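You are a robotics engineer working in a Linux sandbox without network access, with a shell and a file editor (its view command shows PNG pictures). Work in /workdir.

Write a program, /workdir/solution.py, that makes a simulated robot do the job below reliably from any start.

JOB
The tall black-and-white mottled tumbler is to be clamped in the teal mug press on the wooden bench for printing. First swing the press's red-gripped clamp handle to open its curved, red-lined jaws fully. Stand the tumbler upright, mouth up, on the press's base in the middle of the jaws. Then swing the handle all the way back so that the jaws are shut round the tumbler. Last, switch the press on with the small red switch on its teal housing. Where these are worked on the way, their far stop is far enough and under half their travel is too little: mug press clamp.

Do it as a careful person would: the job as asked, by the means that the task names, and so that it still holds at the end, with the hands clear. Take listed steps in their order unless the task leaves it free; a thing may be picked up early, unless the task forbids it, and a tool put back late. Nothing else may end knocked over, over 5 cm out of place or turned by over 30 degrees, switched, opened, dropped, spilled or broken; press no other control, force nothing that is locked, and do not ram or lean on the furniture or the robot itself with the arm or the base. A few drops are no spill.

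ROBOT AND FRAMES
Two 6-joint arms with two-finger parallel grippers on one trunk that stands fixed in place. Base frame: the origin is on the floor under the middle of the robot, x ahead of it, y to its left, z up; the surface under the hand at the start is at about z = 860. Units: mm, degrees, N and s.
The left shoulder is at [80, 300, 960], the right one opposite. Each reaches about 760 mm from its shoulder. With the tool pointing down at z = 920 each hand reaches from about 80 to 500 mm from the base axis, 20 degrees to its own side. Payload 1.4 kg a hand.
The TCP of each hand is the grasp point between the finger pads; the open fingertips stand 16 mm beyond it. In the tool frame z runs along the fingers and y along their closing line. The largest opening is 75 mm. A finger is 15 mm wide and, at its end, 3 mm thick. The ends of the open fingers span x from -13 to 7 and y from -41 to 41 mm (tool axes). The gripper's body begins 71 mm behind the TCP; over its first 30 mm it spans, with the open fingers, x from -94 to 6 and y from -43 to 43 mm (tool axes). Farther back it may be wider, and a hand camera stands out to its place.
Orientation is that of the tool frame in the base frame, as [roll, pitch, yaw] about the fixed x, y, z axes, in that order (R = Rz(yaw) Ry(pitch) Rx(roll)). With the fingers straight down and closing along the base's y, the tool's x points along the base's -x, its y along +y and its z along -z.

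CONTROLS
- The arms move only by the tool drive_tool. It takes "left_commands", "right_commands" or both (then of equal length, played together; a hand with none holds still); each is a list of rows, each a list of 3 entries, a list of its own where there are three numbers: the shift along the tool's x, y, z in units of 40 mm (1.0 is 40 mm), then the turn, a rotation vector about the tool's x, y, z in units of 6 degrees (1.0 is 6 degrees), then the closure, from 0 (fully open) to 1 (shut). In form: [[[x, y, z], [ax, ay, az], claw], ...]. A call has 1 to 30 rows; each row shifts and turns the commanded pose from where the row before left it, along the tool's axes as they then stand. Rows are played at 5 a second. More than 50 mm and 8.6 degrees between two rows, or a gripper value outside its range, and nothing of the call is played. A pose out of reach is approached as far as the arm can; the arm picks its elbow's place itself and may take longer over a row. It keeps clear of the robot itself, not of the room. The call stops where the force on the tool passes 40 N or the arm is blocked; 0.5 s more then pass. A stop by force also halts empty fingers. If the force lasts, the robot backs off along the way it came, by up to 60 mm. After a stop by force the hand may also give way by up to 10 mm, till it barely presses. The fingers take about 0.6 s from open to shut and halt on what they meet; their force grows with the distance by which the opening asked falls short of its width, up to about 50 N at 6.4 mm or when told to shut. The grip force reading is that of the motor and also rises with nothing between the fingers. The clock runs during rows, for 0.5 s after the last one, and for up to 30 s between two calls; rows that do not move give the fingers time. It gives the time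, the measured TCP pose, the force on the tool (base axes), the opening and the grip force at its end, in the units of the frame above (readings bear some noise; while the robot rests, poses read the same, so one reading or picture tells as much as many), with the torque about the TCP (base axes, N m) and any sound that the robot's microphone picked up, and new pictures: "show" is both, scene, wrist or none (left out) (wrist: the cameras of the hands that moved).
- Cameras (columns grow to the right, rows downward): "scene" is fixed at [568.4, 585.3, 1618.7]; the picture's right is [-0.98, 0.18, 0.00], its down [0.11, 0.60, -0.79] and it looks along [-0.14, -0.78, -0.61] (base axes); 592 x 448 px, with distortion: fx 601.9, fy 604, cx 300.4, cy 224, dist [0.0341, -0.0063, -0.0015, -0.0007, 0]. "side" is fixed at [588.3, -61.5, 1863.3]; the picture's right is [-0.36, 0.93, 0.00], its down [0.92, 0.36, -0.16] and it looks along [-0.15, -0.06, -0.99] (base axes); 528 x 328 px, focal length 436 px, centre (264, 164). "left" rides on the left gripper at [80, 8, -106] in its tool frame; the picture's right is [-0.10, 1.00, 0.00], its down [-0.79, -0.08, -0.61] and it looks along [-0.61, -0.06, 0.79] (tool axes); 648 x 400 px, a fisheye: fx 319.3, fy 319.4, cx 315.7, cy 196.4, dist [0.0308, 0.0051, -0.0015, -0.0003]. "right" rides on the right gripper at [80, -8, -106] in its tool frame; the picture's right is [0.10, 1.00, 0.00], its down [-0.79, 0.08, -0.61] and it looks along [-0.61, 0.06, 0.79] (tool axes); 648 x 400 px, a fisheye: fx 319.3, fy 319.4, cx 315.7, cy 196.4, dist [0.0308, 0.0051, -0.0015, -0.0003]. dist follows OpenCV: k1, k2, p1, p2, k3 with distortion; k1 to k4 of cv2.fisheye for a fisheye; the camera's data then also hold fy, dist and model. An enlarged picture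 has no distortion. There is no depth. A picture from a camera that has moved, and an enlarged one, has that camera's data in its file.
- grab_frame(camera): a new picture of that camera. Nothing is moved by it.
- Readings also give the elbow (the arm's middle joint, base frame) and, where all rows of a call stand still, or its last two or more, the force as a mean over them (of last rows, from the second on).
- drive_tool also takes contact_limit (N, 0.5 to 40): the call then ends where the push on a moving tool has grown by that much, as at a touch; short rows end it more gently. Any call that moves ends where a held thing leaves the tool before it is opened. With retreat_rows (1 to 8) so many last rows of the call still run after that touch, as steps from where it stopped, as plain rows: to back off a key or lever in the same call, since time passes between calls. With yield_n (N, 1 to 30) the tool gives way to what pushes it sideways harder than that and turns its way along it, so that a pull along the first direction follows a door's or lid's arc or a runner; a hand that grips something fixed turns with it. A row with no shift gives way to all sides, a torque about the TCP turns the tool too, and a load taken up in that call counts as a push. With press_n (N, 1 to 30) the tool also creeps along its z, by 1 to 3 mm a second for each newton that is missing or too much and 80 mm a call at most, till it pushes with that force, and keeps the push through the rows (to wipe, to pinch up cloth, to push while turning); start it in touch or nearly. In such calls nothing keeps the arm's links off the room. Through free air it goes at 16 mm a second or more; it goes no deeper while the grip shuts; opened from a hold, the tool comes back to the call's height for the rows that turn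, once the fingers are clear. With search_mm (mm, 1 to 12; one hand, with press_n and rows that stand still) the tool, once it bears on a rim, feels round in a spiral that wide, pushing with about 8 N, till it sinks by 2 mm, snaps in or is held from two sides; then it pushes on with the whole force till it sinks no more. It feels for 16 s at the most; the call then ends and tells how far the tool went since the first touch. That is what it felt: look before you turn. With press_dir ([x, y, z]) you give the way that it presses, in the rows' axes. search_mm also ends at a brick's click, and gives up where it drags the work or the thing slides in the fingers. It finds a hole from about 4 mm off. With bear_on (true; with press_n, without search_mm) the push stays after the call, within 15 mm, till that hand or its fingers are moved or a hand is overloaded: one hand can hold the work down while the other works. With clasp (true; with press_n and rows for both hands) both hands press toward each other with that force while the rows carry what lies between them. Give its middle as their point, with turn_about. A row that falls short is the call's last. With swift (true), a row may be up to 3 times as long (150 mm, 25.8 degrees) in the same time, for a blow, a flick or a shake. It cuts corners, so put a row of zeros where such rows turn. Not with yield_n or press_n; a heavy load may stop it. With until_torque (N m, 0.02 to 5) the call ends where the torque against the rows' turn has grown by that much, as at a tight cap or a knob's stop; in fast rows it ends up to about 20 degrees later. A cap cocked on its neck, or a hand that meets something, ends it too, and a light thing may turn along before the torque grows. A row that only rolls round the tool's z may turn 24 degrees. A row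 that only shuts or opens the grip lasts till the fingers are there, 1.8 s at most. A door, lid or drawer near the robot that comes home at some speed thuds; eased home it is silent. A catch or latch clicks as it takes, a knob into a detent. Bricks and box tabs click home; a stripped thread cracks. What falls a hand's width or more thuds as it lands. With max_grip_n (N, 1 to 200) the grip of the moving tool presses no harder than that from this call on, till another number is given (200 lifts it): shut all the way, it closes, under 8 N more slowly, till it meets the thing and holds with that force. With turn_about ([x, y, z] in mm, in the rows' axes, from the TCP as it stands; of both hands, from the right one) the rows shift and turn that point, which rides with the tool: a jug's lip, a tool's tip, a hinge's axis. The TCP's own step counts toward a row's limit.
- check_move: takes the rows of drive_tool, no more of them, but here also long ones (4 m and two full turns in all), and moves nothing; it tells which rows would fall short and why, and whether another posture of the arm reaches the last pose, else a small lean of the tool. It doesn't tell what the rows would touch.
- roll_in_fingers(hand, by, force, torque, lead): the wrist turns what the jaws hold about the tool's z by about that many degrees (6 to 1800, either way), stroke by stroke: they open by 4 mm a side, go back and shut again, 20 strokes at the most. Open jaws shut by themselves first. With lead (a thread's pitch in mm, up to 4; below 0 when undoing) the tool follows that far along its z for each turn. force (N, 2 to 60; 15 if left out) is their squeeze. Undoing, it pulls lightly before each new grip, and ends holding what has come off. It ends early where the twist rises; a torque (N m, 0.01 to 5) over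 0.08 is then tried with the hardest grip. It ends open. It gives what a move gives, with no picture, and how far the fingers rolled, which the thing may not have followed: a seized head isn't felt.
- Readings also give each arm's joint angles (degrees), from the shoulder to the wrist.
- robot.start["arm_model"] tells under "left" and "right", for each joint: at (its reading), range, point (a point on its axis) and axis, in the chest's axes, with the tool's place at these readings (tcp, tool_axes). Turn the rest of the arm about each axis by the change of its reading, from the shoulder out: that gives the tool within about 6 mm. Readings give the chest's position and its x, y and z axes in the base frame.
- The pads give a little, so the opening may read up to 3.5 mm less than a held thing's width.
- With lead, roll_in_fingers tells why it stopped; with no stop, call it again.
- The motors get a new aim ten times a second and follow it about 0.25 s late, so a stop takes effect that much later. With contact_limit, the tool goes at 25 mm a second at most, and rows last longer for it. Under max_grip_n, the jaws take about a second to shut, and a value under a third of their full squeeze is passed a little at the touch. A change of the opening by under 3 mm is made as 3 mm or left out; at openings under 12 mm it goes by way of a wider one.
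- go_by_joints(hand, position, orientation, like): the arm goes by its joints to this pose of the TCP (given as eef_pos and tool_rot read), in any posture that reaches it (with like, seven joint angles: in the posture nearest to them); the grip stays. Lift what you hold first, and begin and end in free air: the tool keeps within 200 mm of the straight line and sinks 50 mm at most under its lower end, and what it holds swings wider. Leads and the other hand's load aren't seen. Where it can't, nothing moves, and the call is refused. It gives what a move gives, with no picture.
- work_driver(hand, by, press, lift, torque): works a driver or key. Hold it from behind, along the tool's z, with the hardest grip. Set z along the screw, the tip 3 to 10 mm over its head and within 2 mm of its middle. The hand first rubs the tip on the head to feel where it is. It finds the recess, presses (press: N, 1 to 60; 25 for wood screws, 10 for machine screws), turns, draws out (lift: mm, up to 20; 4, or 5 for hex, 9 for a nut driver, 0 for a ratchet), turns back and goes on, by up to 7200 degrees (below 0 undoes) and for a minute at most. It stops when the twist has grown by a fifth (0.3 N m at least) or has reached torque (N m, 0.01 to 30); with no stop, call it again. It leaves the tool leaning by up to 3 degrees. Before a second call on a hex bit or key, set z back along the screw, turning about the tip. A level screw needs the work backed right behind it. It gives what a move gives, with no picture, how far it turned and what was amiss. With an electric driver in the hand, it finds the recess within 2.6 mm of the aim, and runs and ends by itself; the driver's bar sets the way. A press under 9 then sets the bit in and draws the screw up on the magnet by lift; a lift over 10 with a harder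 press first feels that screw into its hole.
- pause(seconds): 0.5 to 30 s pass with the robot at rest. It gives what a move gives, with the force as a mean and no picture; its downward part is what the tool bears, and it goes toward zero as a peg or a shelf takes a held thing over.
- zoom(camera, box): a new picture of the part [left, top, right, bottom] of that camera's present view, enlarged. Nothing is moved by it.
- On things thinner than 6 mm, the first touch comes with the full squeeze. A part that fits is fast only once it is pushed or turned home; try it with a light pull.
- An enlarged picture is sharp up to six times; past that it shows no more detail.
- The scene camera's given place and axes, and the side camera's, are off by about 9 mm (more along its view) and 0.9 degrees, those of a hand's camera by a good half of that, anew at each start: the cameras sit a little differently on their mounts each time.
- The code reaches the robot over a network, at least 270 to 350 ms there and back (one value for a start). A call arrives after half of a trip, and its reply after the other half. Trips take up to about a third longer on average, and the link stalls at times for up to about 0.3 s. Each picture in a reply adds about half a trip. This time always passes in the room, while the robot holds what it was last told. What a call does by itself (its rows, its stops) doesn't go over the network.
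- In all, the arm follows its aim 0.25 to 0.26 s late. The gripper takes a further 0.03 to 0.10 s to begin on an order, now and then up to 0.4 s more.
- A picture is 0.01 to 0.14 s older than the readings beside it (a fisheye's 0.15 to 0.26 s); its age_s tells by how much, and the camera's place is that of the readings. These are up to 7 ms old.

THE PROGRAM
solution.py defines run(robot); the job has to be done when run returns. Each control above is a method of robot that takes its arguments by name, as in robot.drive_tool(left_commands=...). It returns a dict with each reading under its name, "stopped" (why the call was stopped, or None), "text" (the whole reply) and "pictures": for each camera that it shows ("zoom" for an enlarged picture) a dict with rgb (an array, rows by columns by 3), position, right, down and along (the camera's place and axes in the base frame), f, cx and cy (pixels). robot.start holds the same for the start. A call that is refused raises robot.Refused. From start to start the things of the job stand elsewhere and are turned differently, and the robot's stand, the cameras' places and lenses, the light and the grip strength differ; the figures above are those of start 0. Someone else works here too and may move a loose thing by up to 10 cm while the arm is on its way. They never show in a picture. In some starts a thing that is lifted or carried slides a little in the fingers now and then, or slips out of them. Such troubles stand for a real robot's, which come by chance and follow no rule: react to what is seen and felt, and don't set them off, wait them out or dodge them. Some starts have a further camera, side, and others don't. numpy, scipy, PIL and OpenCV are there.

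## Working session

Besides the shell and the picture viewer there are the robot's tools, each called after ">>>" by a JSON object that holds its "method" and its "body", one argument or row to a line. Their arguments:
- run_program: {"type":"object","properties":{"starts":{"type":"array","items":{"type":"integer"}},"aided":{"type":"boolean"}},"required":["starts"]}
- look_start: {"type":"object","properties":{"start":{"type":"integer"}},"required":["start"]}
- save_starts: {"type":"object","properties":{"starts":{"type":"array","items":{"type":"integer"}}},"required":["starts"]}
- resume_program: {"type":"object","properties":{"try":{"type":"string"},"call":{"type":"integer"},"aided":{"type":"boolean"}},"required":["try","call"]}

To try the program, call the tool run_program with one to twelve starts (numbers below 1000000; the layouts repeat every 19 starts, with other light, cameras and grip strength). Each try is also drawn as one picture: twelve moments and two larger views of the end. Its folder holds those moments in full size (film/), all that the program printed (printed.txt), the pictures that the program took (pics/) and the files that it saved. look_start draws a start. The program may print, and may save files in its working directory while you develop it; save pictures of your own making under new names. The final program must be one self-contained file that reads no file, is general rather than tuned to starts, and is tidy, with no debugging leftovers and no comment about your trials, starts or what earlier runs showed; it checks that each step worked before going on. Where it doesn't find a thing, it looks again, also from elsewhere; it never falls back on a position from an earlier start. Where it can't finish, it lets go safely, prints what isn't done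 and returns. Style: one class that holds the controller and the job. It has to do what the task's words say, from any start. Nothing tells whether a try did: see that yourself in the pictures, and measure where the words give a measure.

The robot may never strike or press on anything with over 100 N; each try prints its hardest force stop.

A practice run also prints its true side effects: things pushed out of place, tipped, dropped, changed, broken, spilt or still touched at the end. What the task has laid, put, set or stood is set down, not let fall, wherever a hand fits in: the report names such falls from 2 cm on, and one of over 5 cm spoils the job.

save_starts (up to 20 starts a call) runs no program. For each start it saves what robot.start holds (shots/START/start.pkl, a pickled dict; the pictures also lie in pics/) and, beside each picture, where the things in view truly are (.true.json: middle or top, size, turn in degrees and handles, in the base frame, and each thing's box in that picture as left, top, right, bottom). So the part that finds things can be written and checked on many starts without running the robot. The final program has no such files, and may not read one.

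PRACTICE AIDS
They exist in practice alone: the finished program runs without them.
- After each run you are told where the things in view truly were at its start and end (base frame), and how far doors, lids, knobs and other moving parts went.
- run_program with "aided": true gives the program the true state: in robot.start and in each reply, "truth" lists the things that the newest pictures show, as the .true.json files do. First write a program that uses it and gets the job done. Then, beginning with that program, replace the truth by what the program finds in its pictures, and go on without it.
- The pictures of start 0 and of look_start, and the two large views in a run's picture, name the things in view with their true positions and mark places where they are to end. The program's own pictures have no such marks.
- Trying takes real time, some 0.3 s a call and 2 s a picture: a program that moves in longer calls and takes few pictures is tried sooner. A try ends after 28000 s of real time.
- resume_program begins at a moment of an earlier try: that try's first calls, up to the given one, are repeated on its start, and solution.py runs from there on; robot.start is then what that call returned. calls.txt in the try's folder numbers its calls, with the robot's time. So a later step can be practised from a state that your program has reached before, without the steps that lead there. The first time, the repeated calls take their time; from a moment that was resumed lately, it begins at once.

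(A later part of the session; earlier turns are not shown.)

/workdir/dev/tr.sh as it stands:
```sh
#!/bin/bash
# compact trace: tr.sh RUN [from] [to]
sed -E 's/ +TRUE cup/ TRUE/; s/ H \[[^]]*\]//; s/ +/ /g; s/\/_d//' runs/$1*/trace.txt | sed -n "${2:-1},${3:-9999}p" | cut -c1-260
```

>>> {"method": "run_program", "body": {
  "starts": [16,10,18,21,30],
  "aided": true
}}

```text
start 16: the program ran to its end; ended at 262 s after 96 calls; force stops 0; side effects: none; picture: runs/013_start16/film.png
truly, at the start (base frame, mm): mug press clamp middle [613.0, -125.0, 928.0], turned to 0.0 degrees (shut 0.0, open 40.0); tall tumbler middle [443.0, -192.0, 965.0], turned -81.0 degrees; mug press cuff top [640.0, -160.0, 882.0], turned -90.0 degrees; mug press power switch middle [560.0, -288.0, 912.0], turned to -0.0 degrees (shut 0.0, open 44.0); jar candle middle [497.0, 412.0, 900.0], turned -12.0 degrees; craft paint bottle middle [585.0, 370.0, 907.0], turned -160.0 degrees; badge blank middle [440.0, 100.0, 864.0], turned 90.0 degrees; badge blank middle [515.0, 100.0, 864.0], turned 90.0 degrees; craft bench column 3 top drawer middle [542.0, 275.0, 706.0], slid to 0.0 (shut 0.0, open 410.0); craft bench column 4 top drawer middle [547.0, -171.0, 727.0], slid to 0.0 (shut 0.0, open 410.0); badge press middle [635.0, 230.0, 922.0], turned -90.0 degrees; badge blank middle [590.0, 100.0, 864.0], turned 90.0 degrees; mug press middle [660.0, -200.0, 935.0], turned -90.0 degrees; twine spool middle [667.0, 389.0, 890.0], turned -154.0 degrees; tag engraver start button middle [564.0, 550.0, 913.0], slid to -0.0 (shut 0.0, open 3.0); badge press lever middle [691.0, 230.0, 1084.0], turned to -0.0 degrees (shut 0.0, open 65.0)
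truly, at the end (base frame, mm): mug press clamp middle [613.0, -126.0, 928.0], turned to 0.0 degrees (shut 0.0, open 40.0); tall tumbler middle [641.0, -165.0, 987.0], turned -82.0 degrees; mug press cuff top [640.0, -160.0, 882.0], turned -90.0 degrees; mug press power switch middle [560.0, -288.0, 920.0], turned to 44.0 degrees (shut 0.0, open 44.0); jar candle middle [497.0, 412.0, 900.0], turned -12.0 degrees; craft paint bottle middle [585.0, 370.0, 907.0], turned -160.0 degrees; badge blank middle [440.0, 100.0, 864.0], turned 90.0 degrees; badge blank middle [515.0, 100.0, 864.0], turned 90.0 degrees; craft bench column 3 top drawer middle [542.0, 275.0, 706.0], slid to 0.0 (shut 0.0, open 410.0); badge press middle [635.0, 230.0, 922.0], turned -90.0 degrees; badge blank middle [590.0, 100.0, 864.0], turned 90.0 degrees; twine spool middle [667.0, 389.0, 890.0], turned -154.0 degrees; tag engraver start button middle [564.0, 550.0, 913.0], slid to -0.0 (shut 0.0, open 3.0); badge press lever middle [691.0, 230.0, 1084.0], turned to -0.0 degrees (shut 0.0, open 65.0); pet tag middle [430.0, 660.0, 861.0], turned -90.0 degrees; mug press middle [660.0, -200.0, 935.0], turned -90.0 degrees
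truly, parts that move: mug press clamp turns from 0 (shut) to 40 (open) degrees: 0 at the start, 0 to 40 on the way, 0 at the end; mug press power switch turns from 0 (shut) to 44 (open) degrees: -0 at the start, -0 to 44 on the way, 44 at the end; craft bench column 3 top drawer slides from 0 (shut) to 410 (open) mm: 0 at the start, 0 to 0 on the way, 0 at the end; craft bench column 4 top drawer slides from 0 (shut) to 410 (open) mm: 0 at the start, 0 to 0 on the way, 0 at the end; tag engraver start button slides from 0 (shut) to 3 (open) mm: -0 at the start, -0 to -0 on the way, -0 at the end; badge press lever turns from 0 (shut) to 65 (open) degrees: -0 at the start, -0 to -0 on the way, -0 at the end
The tumbler is clamped in the press, and the press is on.
t 261.8 pics 87

start 10: the program ran to its end; ended at 270 s after 103 calls; force stops 0; side effects: none; picture: runs/013_start10/film.png
truly, at the start (base frame, mm): mug press clamp middle [613.0, -125.0, 928.0], turned to 0.0 degrees (shut 0.0, open 40.0); tall tumbler middle [359.0, -179.0, 965.0], turned -27.0 degrees; mug press cuff top [640.0, -160.0, 882.0], turned -90.0 degrees; mug press power switch middle [560.0, -288.0, 912.0], turned to -0.0 degrees (shut 0.0, open 44.0); jar candle middle [497.0, 412.0, 900.0], turned -12.0 degrees; craft paint bottle middle [585.0, 370.0, 907.0], turned -160.0 degrees; badge blank middle [440.0, 100.0, 864.0], turned 90.0 degrees; craft bench column 3 top drawer middle [542.0, 275.0, 706.0], slid to 0.0 (shut 0.0, open 410.0); badge blank middle [515.0, 100.0, 864.0], turned 90.0 degrees; craft bench column 4 top drawer middle [547.0, -171.0, 727.0], slid to 0.0 (shut 0.0, open 410.0); badge press middle [635.0, 230.0, 922.0], turned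 -90.0 degrees; mug press middle [660.0, -200.0, 935.0], turned -90.0 degrees; badge blank middle [590.0, 100.0, 864.0], turned 90.0 degrees; twine spool middle [667.0, 389.0, 890.0], turned -154.0 degrees; tag engraver start button middle [564.0, 550.0, 913.0], slid to -0.0 (shut 0.0, open 3.0); pet tag middle [430.0, 660.0, 861.0], turned -90.0 degrees
truly, at the end (base frame, mm): mug press clamp middle [613.0, -125.0, 928.0], turned to 0.0 degrees (shut 0.0, open 40.0); tall tumbler middle [643.0, -165.0, 987.0], turned -19.0 degrees; mug press cuff top [640.0, -160.0, 882.0], turned -90.0 degrees; mug press power switch middle [560.0, -288.0, 920.0], turned to 44.0 degrees (shut 0.0, open 44.0); jar candle middle [497.0, 412.0, 900.0], turned -12.0 degrees; craft paint bottle middle [585.0, 370.0, 907.0], turned -160.0 degrees; badge blank middle [440.0, 100.0, 864.0], turned 90.0 degrees; craft bench column 3 top drawer middle [542.0, 275.0, 706.0], slid to 0.0 (shut 0.0, open 410.0); badge blank middle [515.0, 100.0, 864.0], turned 90.0 degrees; badge press middle [635.0, 230.0, 922.0], turned -90.0 degrees; badge blank middle [590.0, 100.0, 864.0], turned 90.0 degrees; twine spool middle [667.0, 389.0, 890.0], turned -154.0 degrees; tag engraver start button middle [564.0, 550.0, 913.0], slid to -0.0 (shut 0.0, open 3.0); pet tag middle [430.0, 660.0, 861.0], turned -90.0 degrees; badge press lever middle [691.0, 230.0, 1084.0], turned to -0.0 degrees (shut 0.0, open 65.0); mug press middle [660.0, -200.0, 935.0], turned -90.0 degrees
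truly, parts that move: mug press clamp turns from 0 (shut) to 40 (open) degrees: 0 at the start, 0 to 40 on the way, 0 at the end; mug press power switch turns from 0 (shut) to 44 (open) degrees: -0 at the start, -0 to 44 on the way, 44 at the end; craft bench column 3 top drawer slides from 0 (shut) to 410 (open) mm: 0 at the start, 0 to 0 on the way, 0 at the end; craft bench column 4 top drawer slides from 0 (shut) to 410 (open) mm: 0 at the start, 0 to 0 on the way, 0 at the end; tag engraver start button slides from 0 (shut) to 3 (open) mm: -0 at the start, -0 to -0 on the way, -0 at the end; badge press lever turns from 0 (shut) to 65 (open) degrees: -0 at the start, -0 to -0 on the way, -0 at the end
The tumbler is clamped in the press, and the press is on.
t 269.7 pics 95

start 18: the program ran to its end; ended at 267 s after 101 calls; force stops 0; side effects: none; picture: runs/013_start18/film.png
truly, at the start (base frame, mm): mug press clamp middle [663.0, -125.0, 928.0], turned to 0.0 degrees (shut 0.0, open 40.0); tall tumbler middle [551.0, -236.0, 965.0], turned 177.0 degrees; mug press cuff top [690.0, -160.0, 882.0], turned -90.0 degrees; mug press power switch middle [610.0, -288.0, 912.0], turned to -0.0 degrees (shut 0.0, open 44.0); jar candle middle [547.0, 412.0, 900.0], turned -12.0 degrees; badge blank middle [490.0, 100.0, 864.0], turned 90.0 degrees; craft paint bottle middle [635.0, 370.0, 907.0], turned -160.0 degrees; badge blank middle [565.0, 100.0, 864.0], turned 90.0 degrees; craft bench column 3 top drawer middle [592.0, 275.0, 706.0], slid to 0.0 (shut 0.0, open 410.0); badge press middle [685.0, 230.0, 922.0], turned -90.0 degrees; badge blank middle [640.0, 100.0, 864.0], turned 90.0 degrees; twine spool middle [717.0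, 389.0, 890.0], turned -154.0 degrees; tag engraver start button middle [614.0, 550.0, 913.0], slid to -0.0 (shut 0.0, open 3.0); craft bench column 4 top drawer middle [597.0, -171.0, 727.0], slid to 0.0 (shut 0.0, open 410.0); pet tag middle [480.0, 660.0, 861.0], turned -90.0 degrees; badge press lever middle [741.0, 230.0, 1084.0], turned to -0.0 degrees (shut 0.0, open 65.0)
truly, at the end (base frame, mm): mug press clamp middle [663.0, -126.0, 928.0], turned to 0.0 degrees (shut 0.0, open 40.0); tall tumbler middle [691.0, -167.0, 987.0], turned -180.0 degrees; mug press cuff top [690.0, -160.0, 882.0], turned -90.0 degrees; mug press power switch middle [610.0, -288.0, 920.0], turned to 44.0 degrees (shut 0.0, open 44.0); jar candle middle [547.0, 412.0, 900.0], turned -12.0 degrees; badge blank middle [490.0, 100.0, 864.0], turned 90.0 degrees; craft paint bottle middle [635.0, 370.0, 907.0], turned -160.0 degrees; badge blank middle [565.0, 100.0, 864.0], turned 90.0 degrees; craft bench column 3 top drawer middle [592.0, 275.0, 706.0], slid to 0.0 (shut 0.0, open 410.0); badge press middle [685.0, 230.0, 922.0], turned -90.0 degrees; badge blank middle [640.0, 100.0, 864.0], turned 90.0 degrees; twine spool middle [717.0, 389.0, 890.0], turned -154.0 degrees; tag engraver start button middle [614.0, 550.0, 913.0], slid to -0.0 (shut 0.0, open 3.0); pet tag middle [480.0, 660.0, 861.0], turned -90.0 degrees; badge press lever middle [741.0, 230.0, 1084.0], turned to -0.0 degrees (shut 0.0, open 65.0); craft bench column 3 second drawer middle [592.0, 275.0, 523.0], slid to 0.0 (shut 0.0, open 410.0)
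truly, parts that move: mug press clamp turns from 0 (shut) to 40 (open) degrees: 0 at the start, 0 to 40 on the way, 0 at the end; mug press power switch turns from 0 (shut) to 44 (open) degrees: -0 at the start, -0 to 44 on the way, 44 at the end; craft bench column 3 top drawer slides from 0 (shut) to 410 (open) mm: 0 at the start, 0 to 0 on the way, 0 at the end; tag engraver start button slides from 0 (shut) to 3 (open) mm: -0 at the start, -0 to -0 on the way, -0 at the end; craft bench column 4 top drawer slides from 0 (shut) to 410 (open) mm: 0 at the start, 0 to 0 on the way, 0 at the end; badge press lever turns from 0 (shut) to 65 (open) degrees: -0 at the start, -0 to -0 on the way, -0 at the end; craft bench column 3 second drawer slides from 0 (shut) to 410 (open) mm: 0 at the start, 0 to 0 on the way, 0 at the end
The tumbler is clamped in the press, and the press is on.
t 266.2 pics 95

start 21: the program ran to its end; ended at 259 s after 99 calls; force stops 0; side effects: none; picture: runs/013_start21/film.png
truly, at the start (base frame, mm): mug press clamp middle [613.0, -125.0, 928.0], turned to 0.0 degrees (shut 0.0, open 40.0); tall tumbler middle [374.0, -159.0, 965.0], turned -113.0 degrees; mug press cuff top [640.0, -160.0, 882.0], turned -90.0 degrees; mug press power switch middle [560.0, -288.0, 912.0], turned to -0.0 degrees (shut 0.0, open 44.0); jar candle middle [497.0, 412.0, 900.0], turned -12.0 degrees; craft paint bottle middle [585.0, 370.0, 907.0], turned -160.0 degrees; badge blank middle [440.0, 100.0, 864.0], turned 90.0 degrees; craft bench column 3 top drawer middle [542.0, 275.0, 706.0], slid to 0.0 (shut 0.0, open 410.0); badge blank middle [515.0, 100.0, 864.0], turned 90.0 degrees; craft bench column 4 top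 drawer middle [547.0, -171.0, 727.0], slid to 0.0 (shut 0.0, open 410.0); badge press middle [635.0, 230.0, 922.0], turned -90.0 degrees; mug press middle [660.0, -200.0, 935.0], turned -90.0 degrees; badge blank middle [590.0, 100.0, 864.0], turned 90.0 degrees; twine spool middle [667.0, 389.0, 890.0], turned -154.0 degrees; tag engraver start button middle [564.0, 550.0, 913.0], slid to -0.0 (shut 0.0, open 3.0); badge press lever middle [691.0, 230.0, 1084.0], turned to -0.0 degrees (shut 0.0, open 65.0)
truly, at the end (base frame, mm): mug press clamp middle [613.0, -126.0, 928.0], turned to 0.0 degrees (shut 0.0, open 40.0); tall tumbler middle [641.0, -165.0, 987.0], turned -121.0 degrees; mug press cuff top [640.0, -160.0, 882.0], turned -90.0 degrees; mug press power switch middle [560.0, -288.0, 920.0], turned to 44.0 degrees (shut 0.0, open 44.0); jar candle middle [497.0, 412.0, 900.0], turned -12.0 degrees; craft paint bottle middle [585.0, 370.0, 907.0], turned -160.0 degrees; badge blank middle [440.0, 100.0, 864.0], turned 90.0 degrees; craft bench column 3 top drawer middle [542.0, 275.0, 706.0], slid to 0.0 (shut 0.0, open 410.0); badge blank middle [515.0, 100.0, 864.0], turned 90.0 degrees; badge press middle [635.0, 230.0, 922.0], turned -90.0 degrees; badge blank middle [590.0, 100.0, 864.0], turned 90.0 degrees; twine spool middle [667.0, 389.0, 890.0], turned -154.0 degrees; tag engraver start button middle [564.0, 550.0, 913.0], slid to -0.0 (shut 0.0, open 3.0); badge press lever middle [691.0, 230.0, 1084.0], turned to -0.0 degrees (shut 0.0, open 65.0); pet tag middle [430.0, 660.0, 861.0], turned -90.0 degrees; mug press middle [660.0, -200.0, 935.0], turned -90.0 degrees
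truly, parts that move: mug press clamp turns from 0 (shut) to 40 (open) degrees: 0 at the start, 0 to 40 on the way, 0 at the end; mug press power switch turns from 0 (shut) to 44 (open) degrees: -0 at the start, -0 to 44 on the way, 44 at the end; craft bench column 3 top drawer slides from 0 (shut) to 410 (open) mm: 0 at the start, 0 to 0 on the way, 0 at the end; craft bench column 4 top drawer slides from 0 (shut) to 410 (open) mm: 0 at the start, 0 to 0 on the way, 0 at the end; tag engraver start button slides from 0 (shut) to 3 (open) mm: -0 at the start, -0 to -0 on the way, -0 at the end; badge press lever turns from 0 (shut) to 65 (open) degrees: -0 at the start, -0 to -0 on the way, -0 at the end
The tumbler is clamped in the press, and the press is on.
t 258.3 pics 90

start 30: the program ran to its end; ended at 256 s after 99 calls; force stops 0; side effects: none; picture: runs/013_start30/film.png
truly, at the start (base frame, mm): mug press clamp middle [613.0, -125.0, 928.0], turned to 0.0 degrees (shut 0.0, open 40.0); tall tumbler middle [443.0, -168.0, 965.0], turned 64.0 degrees; mug press cuff top [640.0, -160.0, 882.0], turned -90.0 degrees; mug press power switch middle [560.0, -288.0, 912.0], turned to -0.0 degrees (shut 0.0, open 44.0); jar candle middle [497.0, 412.0, 900.0], turned -12.0 degrees; craft paint bottle middle [585.0, 370.0, 907.0], turned -160.0 degrees; badge blank middle [440.0, 100.0, 864.0], turned 90.0 degrees; badge blank middle [515.0, 100.0, 864.0], turned 90.0 degrees; craft bench column 3 top drawer middle [542.0, 275.0, 706.0], slid to 0.0 (shut 0.0, open 410.0); craft bench column 4 top drawer middle [547.0, -171.0, 727.0], slid to 0.0 (shut 0.0, open 410.0); badge press middle [635.0, 230.0, 922.0], turned -90.0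 degrees; mug press middle [660.0, -200.0, 935.0], turned -90.0 degrees; badge blank middle [590.0, 100.0, 864.0], turned 90.0 degrees; twine spool middle [667.0, 389.0, 890.0], turned -154.0 degrees; tag engraver start button middle [564.0, 550.0, 913.0], slid to -0.0 (shut 0.0, open 3.0); badge press lever middle [691.0, 230.0, 1084.0], turned to -0.0 degrees (shut 0.0, open 65.0)
truly, at the end (base frame, mm): mug press clamp middle [613.0, -126.0, 928.0], turned to 0.0 degrees (shut 0.0, open 40.0); tall tumbler middle [642.0, -165.0, 987.0], turned 58.0 degrees; mug press cuff top [640.0, -160.0, 882.0], turned -90.0 degrees; mug press power switch middle [560.0, -288.0, 920.0], turned to 44.0 degrees (shut 0.0, open 44.0); jar candle middle [497.0, 412.0, 900.0], turned -12.0 degrees; craft paint bottle middle [585.0, 370.0, 907.0], turned -160.0 degrees; badge blank middle [440.0, 100.0, 864.0], turned 90.0 degrees; badge blank middle [515.0, 100.0, 864.0], turned 90.0 degrees; craft bench column 3 top drawer middle [542.0, 275.0, 706.0], slid to 0.0 (shut 0.0, open 410.0); badge press middle [635.0, 230.0, 922.0], turned -90.0 degrees; badge blank middle [590.0, 100.0, 864.0], turned 90.0 degrees; twine spool middle [667.0, 389.0, 890.0], turned -154.0 degrees; tag engraver start button middle [564.0, 550.0, 913.0], slid to -0.0 (shut 0.0, open 3.0); badge press lever middle [691.0, 230.0, 1084.0], turned to -0.0 degrees (shut 0.0, open 65.0); mug press middle [660.0, -200.0, 935.0], turned -90.0 degrees; craft bench column 3 second drawer middle [542.0, 275.0, 523.0], slid to 0.0 (shut 0.0, open 410.0)
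truly, parts that move: mug press clamp turns from 0 (shut) to 40 (open) degrees: 0 at the start, 0 to 40 on the way, 0 at the end; mug press power switch turns from 0 (shut) to 44 (open) degrees: -0 at the start, -0 to 44 on the way, 44 at the end; craft bench column 3 top drawer slides from 0 (shut) to 410 (open) mm: 0 at the start, 0 to 0 on the way, 0 at the end; craft bench column 4 top drawer slides from 0 (shut) to 410 (open) mm: 0 at the start, 0 to 0 on the way, 0 at the end; tag engraver start button slides from 0 (shut) to 3 (open) mm: -0 at the start, -0 to -0 on the way, -0 at the end; badge press lever turns from 0 (shut) to 65 (open) degrees: -0 at the start, -0 to -0 on the way, -0 at the end; craft bench column 3 second drawer slides from 0 (shut) to 410 (open) mm: 0 at the start, 0 to 0 on the way, 0 at the end
The tumbler is clamped in the press, and the press is on.
t 255.1 pics 91
```

```bash
cd /workdir && cp -r src src_v1 && python dev/sum.py 013
```

```text
013_start10 catch [11, 17, 25, 27, 31, 29, 15] sw [4, 8, 7] seat (3.0, -5.0) maxtilt 1.0 moves [] picks 2 stops [] bad 2 side True  
013_start16 catch [8, 18, 27, 28, 29, 15] sw [4, 5] seat (1.0, -4.0) maxtilt 2.0 moves [] picks 2 stops [] bad 1 side True  
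013_start18 catch [10, 20, 22, 26, 28, 15] sw [4, 8, 8] seat (1.0, -7.0) maxtilt 2.0 moves [] picks 2 stops [] bad 3 side True  
013_start21 catch [12, 20, 22, 27, 29, 18] sw [6, 6, 8] seat (3.0, -3.0) maxtilt 3.0 moves [] picks 2 stops [] bad 5 side True  
013_start30 catch [10, 16, 23, 28, 29, 17] sw [4, 7, 8] seat (2.0, -5.0) maxtilt 1.0 moves [] picks 2 stops [] bad 2 side True  
```

View /workdir/runs/013_start18/film.png

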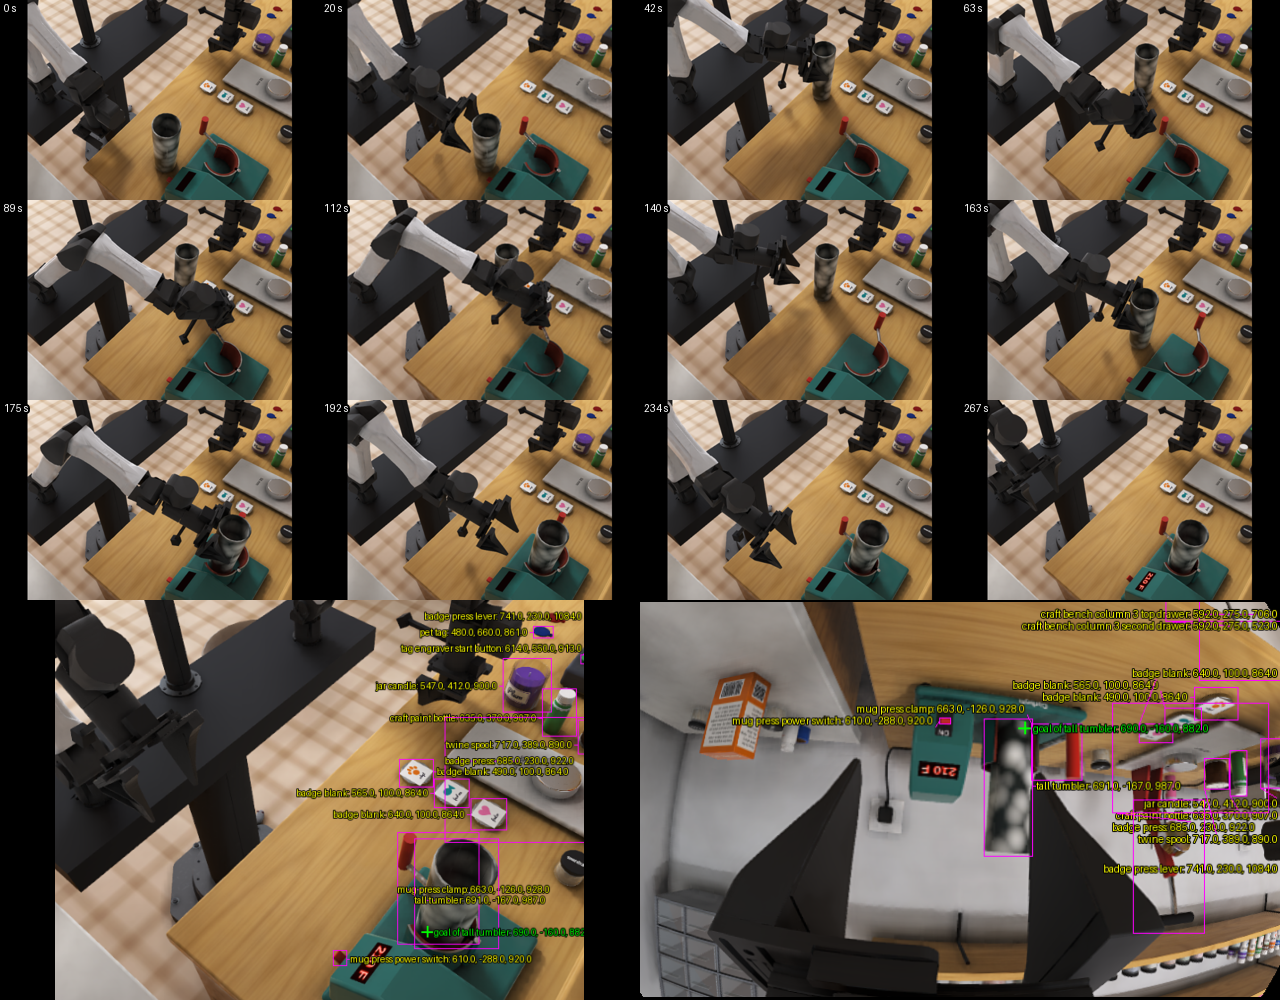

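```bash
cd /workdir && wc -l src/*.py dev/*.py && cat src/a_head.py
```

```text
  322 src/a_head.py
  310 src/b_see.py
  522 src/c_act.py
   74 dev/base.py
    6 dev/build.py
   19 dev/cal1.py
   55 dev/cal2.py
   57 dev/cal3.py
   52 dev/debug.py
   10 dev/draw.py
   14 dev/forces.py
   47 dev/kin.py
   12 dev/lag.py
    8 dev/mont.py
   15 dev/off1.py
    9 dev/off2.py
   11 dev/off3.py
   14 dev/rect.py
   18 dev/sum.py
  159 dev/vis.py
   23 dev/x_palm.py
   10 dev/x_switch.py
 1767 total
"""Clamp the tall tumbler in the mug press and switch the press on.

Shape models of the press, the tumbler and the fingers are matched to the edges in
the pictures. One Kalman filter holds where the things are together with the errors
of the cameras and of the hand's readings, so the right hand can be steered by sight.
Units are mm, degrees and N; a pose is a 4 x 4 matrix in the base frame.
"""
import itertools

import cv2
import numpy as np
from scipy.spatial import ConvexHull
from scipy.spatial.transform import Rotation

BENCH_Z = 860.0

# The press's own frame stands on the bench under the jaws, x toward the press's back.
BASE_TOP = 22.0
SEAT = np.array([0.5, -5.0, BASE_TOP])
HINGE = np.array([52.2, -9.2, 0.0])
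HANDLE = np.array([-97.2, 54.8, 104.0])
HANDLE_PITCH, JAW_TRAVEL = 27.0, 40.0
SWITCH_PIVOT = np.array([-70.0, -128.0, 56.0])
SWITCH_TRAVEL = 44.0

CUP_HEIGHT, CUP_FOOT, CUP_MOUTH = 210.0, 33.8, 36.8
CUP_WEIGHT = 3.0
CUP_GRIP = 200
HOLD_HEIGHT, HOLD_PITCH = 115.0, 15.0
CARRY_LIFT, SEAT_LIFT = 15.0, 12.0

FULL_OPENING, HANDLE_OPENING, PALM_DEPTH = 75.0, 42.0, 42.0
ARM_AXIS = {"right": np.array([60.0, -300.0, 960.0]), "left": np.array([60.0, 300.0, 960.0])}
SHOULDER_OFFSET, UPPER_ARM, FOREARM, FOREARM_BEND, WRIST_LINK = 20.0, 264.0, 252.2, 13.76, 74.0
WRIST_IN_TOOL = np.array([-44.0, 0.0, -166.3])
JOINT_RANGE = np.array([[-148, 173], [-88, 118], [2, 175], [-88, 88], [2, 178], [-118, 118]])
JOINT_STIFFNESS = np.array([80, 80, 80, 12, 10.5, 10])  # N m per radian
JOINT_DEAD_BAND = np.array([0.2, 0.65, 0.75, 0.8, 0.35, 0.3])

# Balls (x, y, z, radius) in the tool frame that cover the hand.
HAND_BALLS = np.array(
    [(1, y, 8, 9) for y in (-39, 0, 39)] + [(-8, y, -15, 17) for y in (-41, 0, 41)]
    + [(x, y, -48, 22) for x in (-5, -35) for y in (-48, 0, 48)]
    + [(x, y, -85, 26) for x in (-15, -72) for y in (-22, 22)]
    + [(-44, 0, -120, 42), (-44, 0, -166, 42), (5, 0, -112, 12), (30, -3, -110, 12),
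       (55, -6, -108, 12), (80, -8, -106, 20)], float)

# Layout of the filter's state.
PRESS, JAW, SWITCH, CUP = slice(0, 3), slice(3, 4), slice(4, 5), slice(5, 10)
HAND, MOUNT = slice(10, 16), slice(16, 22)
FIXED_CAMERAS = {"scene": slice(22, 28), "side": slice(28, 34)}
STATE_SIZE = 34
HAND_SPREAD = np.array([5, 5, 5, 2.5, 2.5, 2.5])

BODY, MOVING_JAW, LEVER, TUMBLER, TOOL, FINGER_A, FINGER_B = range(7)
PARTS = {"press": (BODY, MOVING_JAW, LEVER), "cup": (TUMBLER,), "fingers": (FINGER_A, FINGER_B)}
NOTHING, TEAL, RED, BLACK, MOTTLED, DARK, STEEL, UNSEEN = range(8)


# ---------------------------------------------------------------- geometry

def unit(v):
    return v / np.linalg.norm(v, axis=-1, keepdims=True)


def ramp(value, low, high):
    return np.clip((value - low) / (high - low), 0, 1)


def turn(vector):
    return Rotation.from_rotvec(vector, degrees=True).as_matrix()


def turn_of(matrix):
    return Rotation.from_matrix(matrix).as_rotvec(degrees=True)


def pose(place=(0, 0, 0), rotation=np.eye(3)):
    place = np.asarray(place, float)
    result = np.zeros(place.shape[:-1] + (4, 4))
    result[..., :3, :3], result[..., :3, 3], result[..., 3, 3] = rotation, place, 1
    return result


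def nudged(frame, error):
    """The frame shifted by error[:3] and turned about its origin by error[3:]."""
    return pose(frame[:3, 3] + error[:3], turn(error[3:]) @ frame[:3, :3])


def placed(frame, points):
    return np.asarray(points, float) @ frame[..., :3, :3].swapaxes(-1, -2) + frame[..., None, :3, 3]


def spot(frame, point):
    return frame[:3, :3] @ point + frame[:3, 3]


def heading(yaw, pitch=0.0):
    yaw, pitch = np.radians([yaw, pitch])
    return np.array([np.cos(yaw) * np.cos(pitch), np.sin(yaw) * np.cos(pitch), -np.sin(pitch)])


def bearing(vector):
    return np.degrees(np.arctan2(vector[..., 1], vector[..., 0]))


def tool_pose(stance):
    """Stances are [x, y, z, yaw, pitch]: the fingers close level and point pitch below level."""
    stance = np.asarray(stance, float)
    angles = (stance[..., 3:] + [0, 90]).reshape(-1, 2)
    rotation = Rotation.from_euler("ZY", angles, degrees=True).as_matrix()
    return pose(stance[..., :3], rotation.reshape(stance.shape[:-1] + (3, 3)))


def stance_of(frame):
    yaw = bearing(frame[:3, 1]) - 90
    along = frame[:3, 2]
    pitch = np.degrees(np.arctan2(-along[2], along @ heading(yaw)))
    return np.r_[frame[:3, 3], (yaw + 180) % 360 - 180, pitch]


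# ---------------------------------------------------------------- the arm

def joints_for(frames, side="right"):
    """Joint angles for a stack of tool poses, and by how many mm each is out of reach."""
    wrist = placed(frames, [WRIST_IN_TOOL])[:, 0] - ARM_AXIS[side]
    swing = bearing(wrist)
    in_plane = turn(np.outer(-swing, [0, 0, 1])) @ frames[:, :3, :3]
    tip, bend, roll = Rotation.from_matrix(in_plane).as_euler("YXZ").T
    tip = (tip + np.pi / 2) % (2 * np.pi) - np.pi / 2
    out = np.hypot(wrist[:, 0], wrist[:, 1]) - SHOULDER_OFFSET - WRIST_LINK * np.sin(tip)
    up = wrist[:, 2] - WRIST_LINK * np.cos(tip)
    span = np.hypot(out, up)
    fold = np.arccos(np.clip((span**2 - UPPER_ARM**2 - FOREARM**2) / (2 * UPPER_ARM * FOREARM), -1, 1))
    shoulder = np.arctan2(out, up) - np.arctan2(FOREARM * np.sin(fold), UPPER_ARM + FOREARM * np.cos(fold))
    elbow = fold + np.radians(FOREARM_BEND)
    rest = np.degrees([shoulder, elbow, tip - shoulder - elbow, bend + np.pi / 2, roll])
    return np.column_stack([swing, *rest]), np.maximum(span - UPPER_ARM - FOREARM + 8, 0)


def arm_chain(joints, side="right"):
    """Tool poses for a stack of joint angles, with a point and the axis of every joint."""
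    bend = np.radians(FOREARM_BEND)
    links = [(0, 0, 0), (SHOULDER_OFFSET, 0, 0), (0, 0, UPPER_ARM),
             (-FOREARM * np.sin(bend), 0, FOREARM * np.cos(bend)), (0, 0, WRIST_LINK), (0, 0, 0)]
    rotation, point = np.tile(np.eye(3), (len(joints), 1, 1)), ARM_AXIS[side]
    points, axes = [], []
    for link, axis, angle in zip(links, np.eye(3)[[2, 1, 1, 1, 0, 2]], (joints - [0, 0, 0, 0, 90, 0]).T):
        point = point + rotation @ link
        points.append(point)
        axes.append(rotation @ axis)
        rotation = rotation @ turn(np.outer(angle, axis))
    return pose(point - rotation @ WRIST_IN_TOOL, rotation), np.stack(points, 1), np.stack(axes, 1)


def arm_balls(frames, side="right"):
    """Centres and radii of balls that cover the hand and then the arm, for a stack of poses."""
    _, points, axes = arm_chain(joints_for(frames, side)[0], side)
    share = np.linspace(0, 1, 7)[:, None]
    links = [points[:, None, i] * (1 - share) + points[:, None, i + 1] * share for i in (1, 2)]
    motor = points[:, None, 4] - 55 * axes[:, None, 4]
    centres = np.concatenate([placed(frames, HAND_BALLS[:, :3]), motor, *links], 1)
    return centres, np.r_[HAND_BALLS[:, 3], np.full(15, 38)]


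# ---------------------------------------------------------------- shapes

def convex(part, colour, corners, rounding=0.0, step=5.0):
    """A convex piece: its planes, and points on its edges with their direction and two normals."""
    points = np.array(corners, float)
    if rounding:
        ball = unit(np.array([d for d in itertools.product((-1, 0, 1), repeat=3) if any(d)], float))
        points = (points[:, None] + rounding * ball).reshape(-1, 3)
    hull = ConvexHull(points)
    normals, edges = hull.equations[:, :3], []
    for i, (triangle, neighbours) in enumerate(zip(hull.simplices, hull.neighbors)):
        for k, j in enumerate(neighbours):
            a, b = points[np.delete(triangle, k)]
            count = round(np.linalg.norm(b - a) / step)
            if j > i and normals[i] @ normals[j] < 0.9999:
                edges += [np.r_[a + (b - a) * (n + 0.5) / count, unit(b - a), normals[i], normals[j]]
                          for n in range(count)]
    return {"part": part, "colour": colour, "planes": np.unique(hull.equations.round(5), axis=0),
            "edges": np.reshape(edges, (-1, 12))}


def box(*spans):
    return list(itertools.product(*spans))


def arc(centre, radius, heights, angles):
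    return [(centre[0] + radius * np.cos(a), centre[1] + radius * np.sin(a), z)
            for z in heights for a in np.radians(angles)]


def shapes():
    circle = np.arange(0, 360, 11.25)
    housing = [(-65, 20), (-65, 88.5), (1.8, 145.4), (105, 145.4), (105, 20)]
    display = [(-45.7, 112.1), (-25.4, 129.4), (-44.9, 111.1), (-24.6, 128.4)]
    pieces = [
        convex(BODY, TEAL, box((-72.6, 113.2), (-167.8, 87.6), (13, 14.6)), 7, 8),
        convex(BODY, TEAL, [(x, y, z) for x, z in housing for y in (-164.5, -91.2)], 5.1, 8),
        convex(BODY, BLACK, box((-70.3, -69), (-139.9, -116.1), (33.1, 78.6))),
        convex(BODY, BLACK, [(x, y, z) for x, z in display for y in (-157.8, -98.2)]),
        convex(BODY, STEEL, arc(HINGE, 5, (22, 101), circle[::4])),
        convex(LEVER, RED, box((-19.3, 2), (-5.5, 5.5), (-2.2, 2.2)), 1.5, 2.5),
        convex(MOVING_JAW, RED, arc(HANDLE, 9.7, (49.8, 124.8), circle[::2]), step=3.5),
        convex(MOVING_JAW, STEEL, [(x, y + d, z) for x, y in ((-24, 33), (-92, 53))
                                   for d in (-5, 5) for z in (69, 81)]),
        convex(TUMBLER, MOTTLED, arc((0, 0), CUP_FOOT, [0], circle) + arc((0, 0), CUP_MOUTH, [CUP_HEIGHT], circle)),
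        convex(TOOL, UNSEEN, box((-94, 22), (-70, 70), (-100, -52))),
    ]
    for part, first, last in ((BODY, -3, -131), (MOVING_JAW, 7, 133)):
        angles = np.linspace(first, last, 11)
        for pair in zip(angles, angles[1:]):
            for colour, radii, top in ((RED, (40.3, 45.8), 96), (STEEL, (45.8, 48.5), 98)):
                corners = [p for r in radii for p in arc((0.7, -9.8), r, (23.4, top), pair)]
                pieces.append(convex(part, colour, corners))
    sections = [(16, -4.6, 6.7, 2.7), (4, -15.6, 7.3, 4.3), (-12.8, -26.7, 8.2, 6.5), (-55, -54.5, 8.9, 23.3)]
    for part, side in ((FINGER_A, 1), (FINGER_B, -1)):
        for group in (sections[:3], sections[2:]):
            corners = [(x, side * y, z) for z, back, front, thick in group for x in (back, front) for y in (0, thick)]
            pieces.append(convex(part, DARK, corners, step=2.5))
    return pieces


# ---------------------------------------------------------------- pictures

def to_pixels(picture, points):
    """Pixel places of points that are given in the camera's frame."""
    x, y, z = np.moveaxis(points, -1, 0)
    k = picture.get("dist", np.zeros(5))
    if picture.get("model") == "fisheye":
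        radius = np.hypot(x, y) + 1e-9
        angle = np.arctan2(radius, z)
        scale = angle * np.polyval([k[3], k[2], k[1], k[0], 1], angle**2) / radius
        u, v = x * scale, y * scale
    else:
        a, b = x / np.maximum(z, 1e-3), y / np.maximum(z, 1e-3)
        s = np.minimum(a * a + b * b, 1)
        scale = np.polyval([k[4], k[1], k[0], 1], s)
        u = a * scale + 2 * k[2] * a * b + k[3] * (s + 2 * a * a)
        v = b * scale + 2 * k[3] * a * b + k[2] * (s + 2 * b * b)
    return np.stack([picture["cx"] + picture["f"] * u, picture["cy"] + picture.get("fy", picture["f"]) * v], -1)


def in_picture(picture, pixels):
    height, width = picture["rgb"].shape[:2]
    return ((pixels > 3) & (pixels < (width - 4, height - 4))).all(-1)


def colours_at(picture, pixels):
    grid = pixels.reshape(len(pixels), -1, 2).astype(np.float32)
    found = cv2.remap(picture["smooth"], grid, None, cv2.INTER_LINEAR, borderMode=cv2.BORDER_REPLICATE)
    return found.reshape(pixels.shape[:-1] + (3,))


def tealness(rgb):
    r, g, b = np.moveaxis(rgb, -1, 0)
    return ramp((g - r) / (g + 12), 0.12, 0.3) * ramp(b / (g + 1), 0.5, 0.65) * ramp(b / (g + 1), 1.5, 1.25)


def redness(rgb):
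    r, g, b = np.moveaxis(rgb, -1, 0)
    return ramp((r - g) / (r + 10), 0.42, 0.56) * ramp((g - b) / (r + 10), 0.26, 0.18)


def warmth(rgb):
    return np.log((rgb[..., 0] + 10) / (rgb[..., 2] + 10))


def greyness(rgb):
    return ramp(warmth(rgb), 0.7, 0.4) * (1 - tealness(rgb))


def border_fit(colour, inside, outside):
    """How well colours on both sides of each outline point suit the piece that it bounds."""
    fit = np.zeros(inside.shape[:-1])
    for kind in np.unique(colour):
        a, b = inside[colour == kind], outside[colour == kind]
        if kind == TEAL:
            value = tealness(a) * (1 - tealness(b))
        elif kind == RED:
            value = redness(a) * (1 - redness(b))
        elif kind == BLACK:
            value = tealness(b) * (1 - tealness(a)) * (1 - redness(a))
        elif kind == DARK:
            value = ramp(b.mean(-1) / (a.mean(-1) + 5), 1.2, 1.6) * ramp(a.mean(-1), 120, 90)
        else:
            coloured = np.maximum(ramp(warmth(b) - warmth(a), 0.1, 0.3), tealness(b))
            unlike = ramp(np.abs(np.log((b.mean(-1) + 10) / (a.mean(-1) + 10))), 0.05, 0.3)
            value = ramp(warmth(a), 0.85, 0.6) * (1 - tealness(a)) * np.maximum(coloured, 0.5 * unlike)
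        fit[colour == kind] = value
    return fit


def best_shift(picture, outline, span):
    """The shift of the whole outline in the picture that suits the colours best."""
    step = max(span / 12, 1.5)
    shifts = np.array(box(*[np.arange(-span, span + step / 2, step)] * 2))
    pixels, normals = outline["pixels"][:, None] + shifts, outline["normals"][:, None]
    score = sum(border_fit(outline["colour"], colours_at(picture, pixels - gap * normals),
                           colours_at(picture, pixels + gap * normals)).mean(0) for gap in (step, 2.5 * step))
    return shifts[np.argmax(score - 0.1 * (shifts**2).sum(1) / span**2)], step


def nearest_edges(picture, outline, spread):
    """For each outline point, the distance outward to the likeliest edge and its strength."""
    reach = int(2 * np.max(spread)) + 1
    normals = outline["normals"][:, None]
    line = outline["pixels"][:, None] + np.arange(-reach - 3, reach + 4)[:, None] * normals
    colours = sum(colours_at(picture, line + k * normals[..., ::-1] * [-1, 1]) for k in (-1.5, 0, 1.5)) / 3
    slope = np.linalg.norm(colours[:, 4:-2] - colours[:, 2:-4], axis=2)
    peak = (slope[:, 1:-1] >= slope[:, :-2]) & (slope[:, 1:-1] >= slope[:, 2:])
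    strength = peak * (border_fit(outline["colour"], colours[:, :-6], colours[:, 6:]) * slope / (slope + 12))[:, 1:-1]
    offsets, rows = np.arange(1 - reach, reach), np.arange(len(slope))
    best = np.argmax(strength * np.exp(-0.5 * (offsets / np.reshape(spread, (-1, 1)))**2), axis=1)
    before, top, after = (slope[rows, best + k] for k in range(3))
    fraction = np.clip(0.5 * (before - after) / np.minimum(before - 2 * top + after, -1e-6), -0.5, 0.5)
    return offsets[best] + fraction, strength[rows, best]
```

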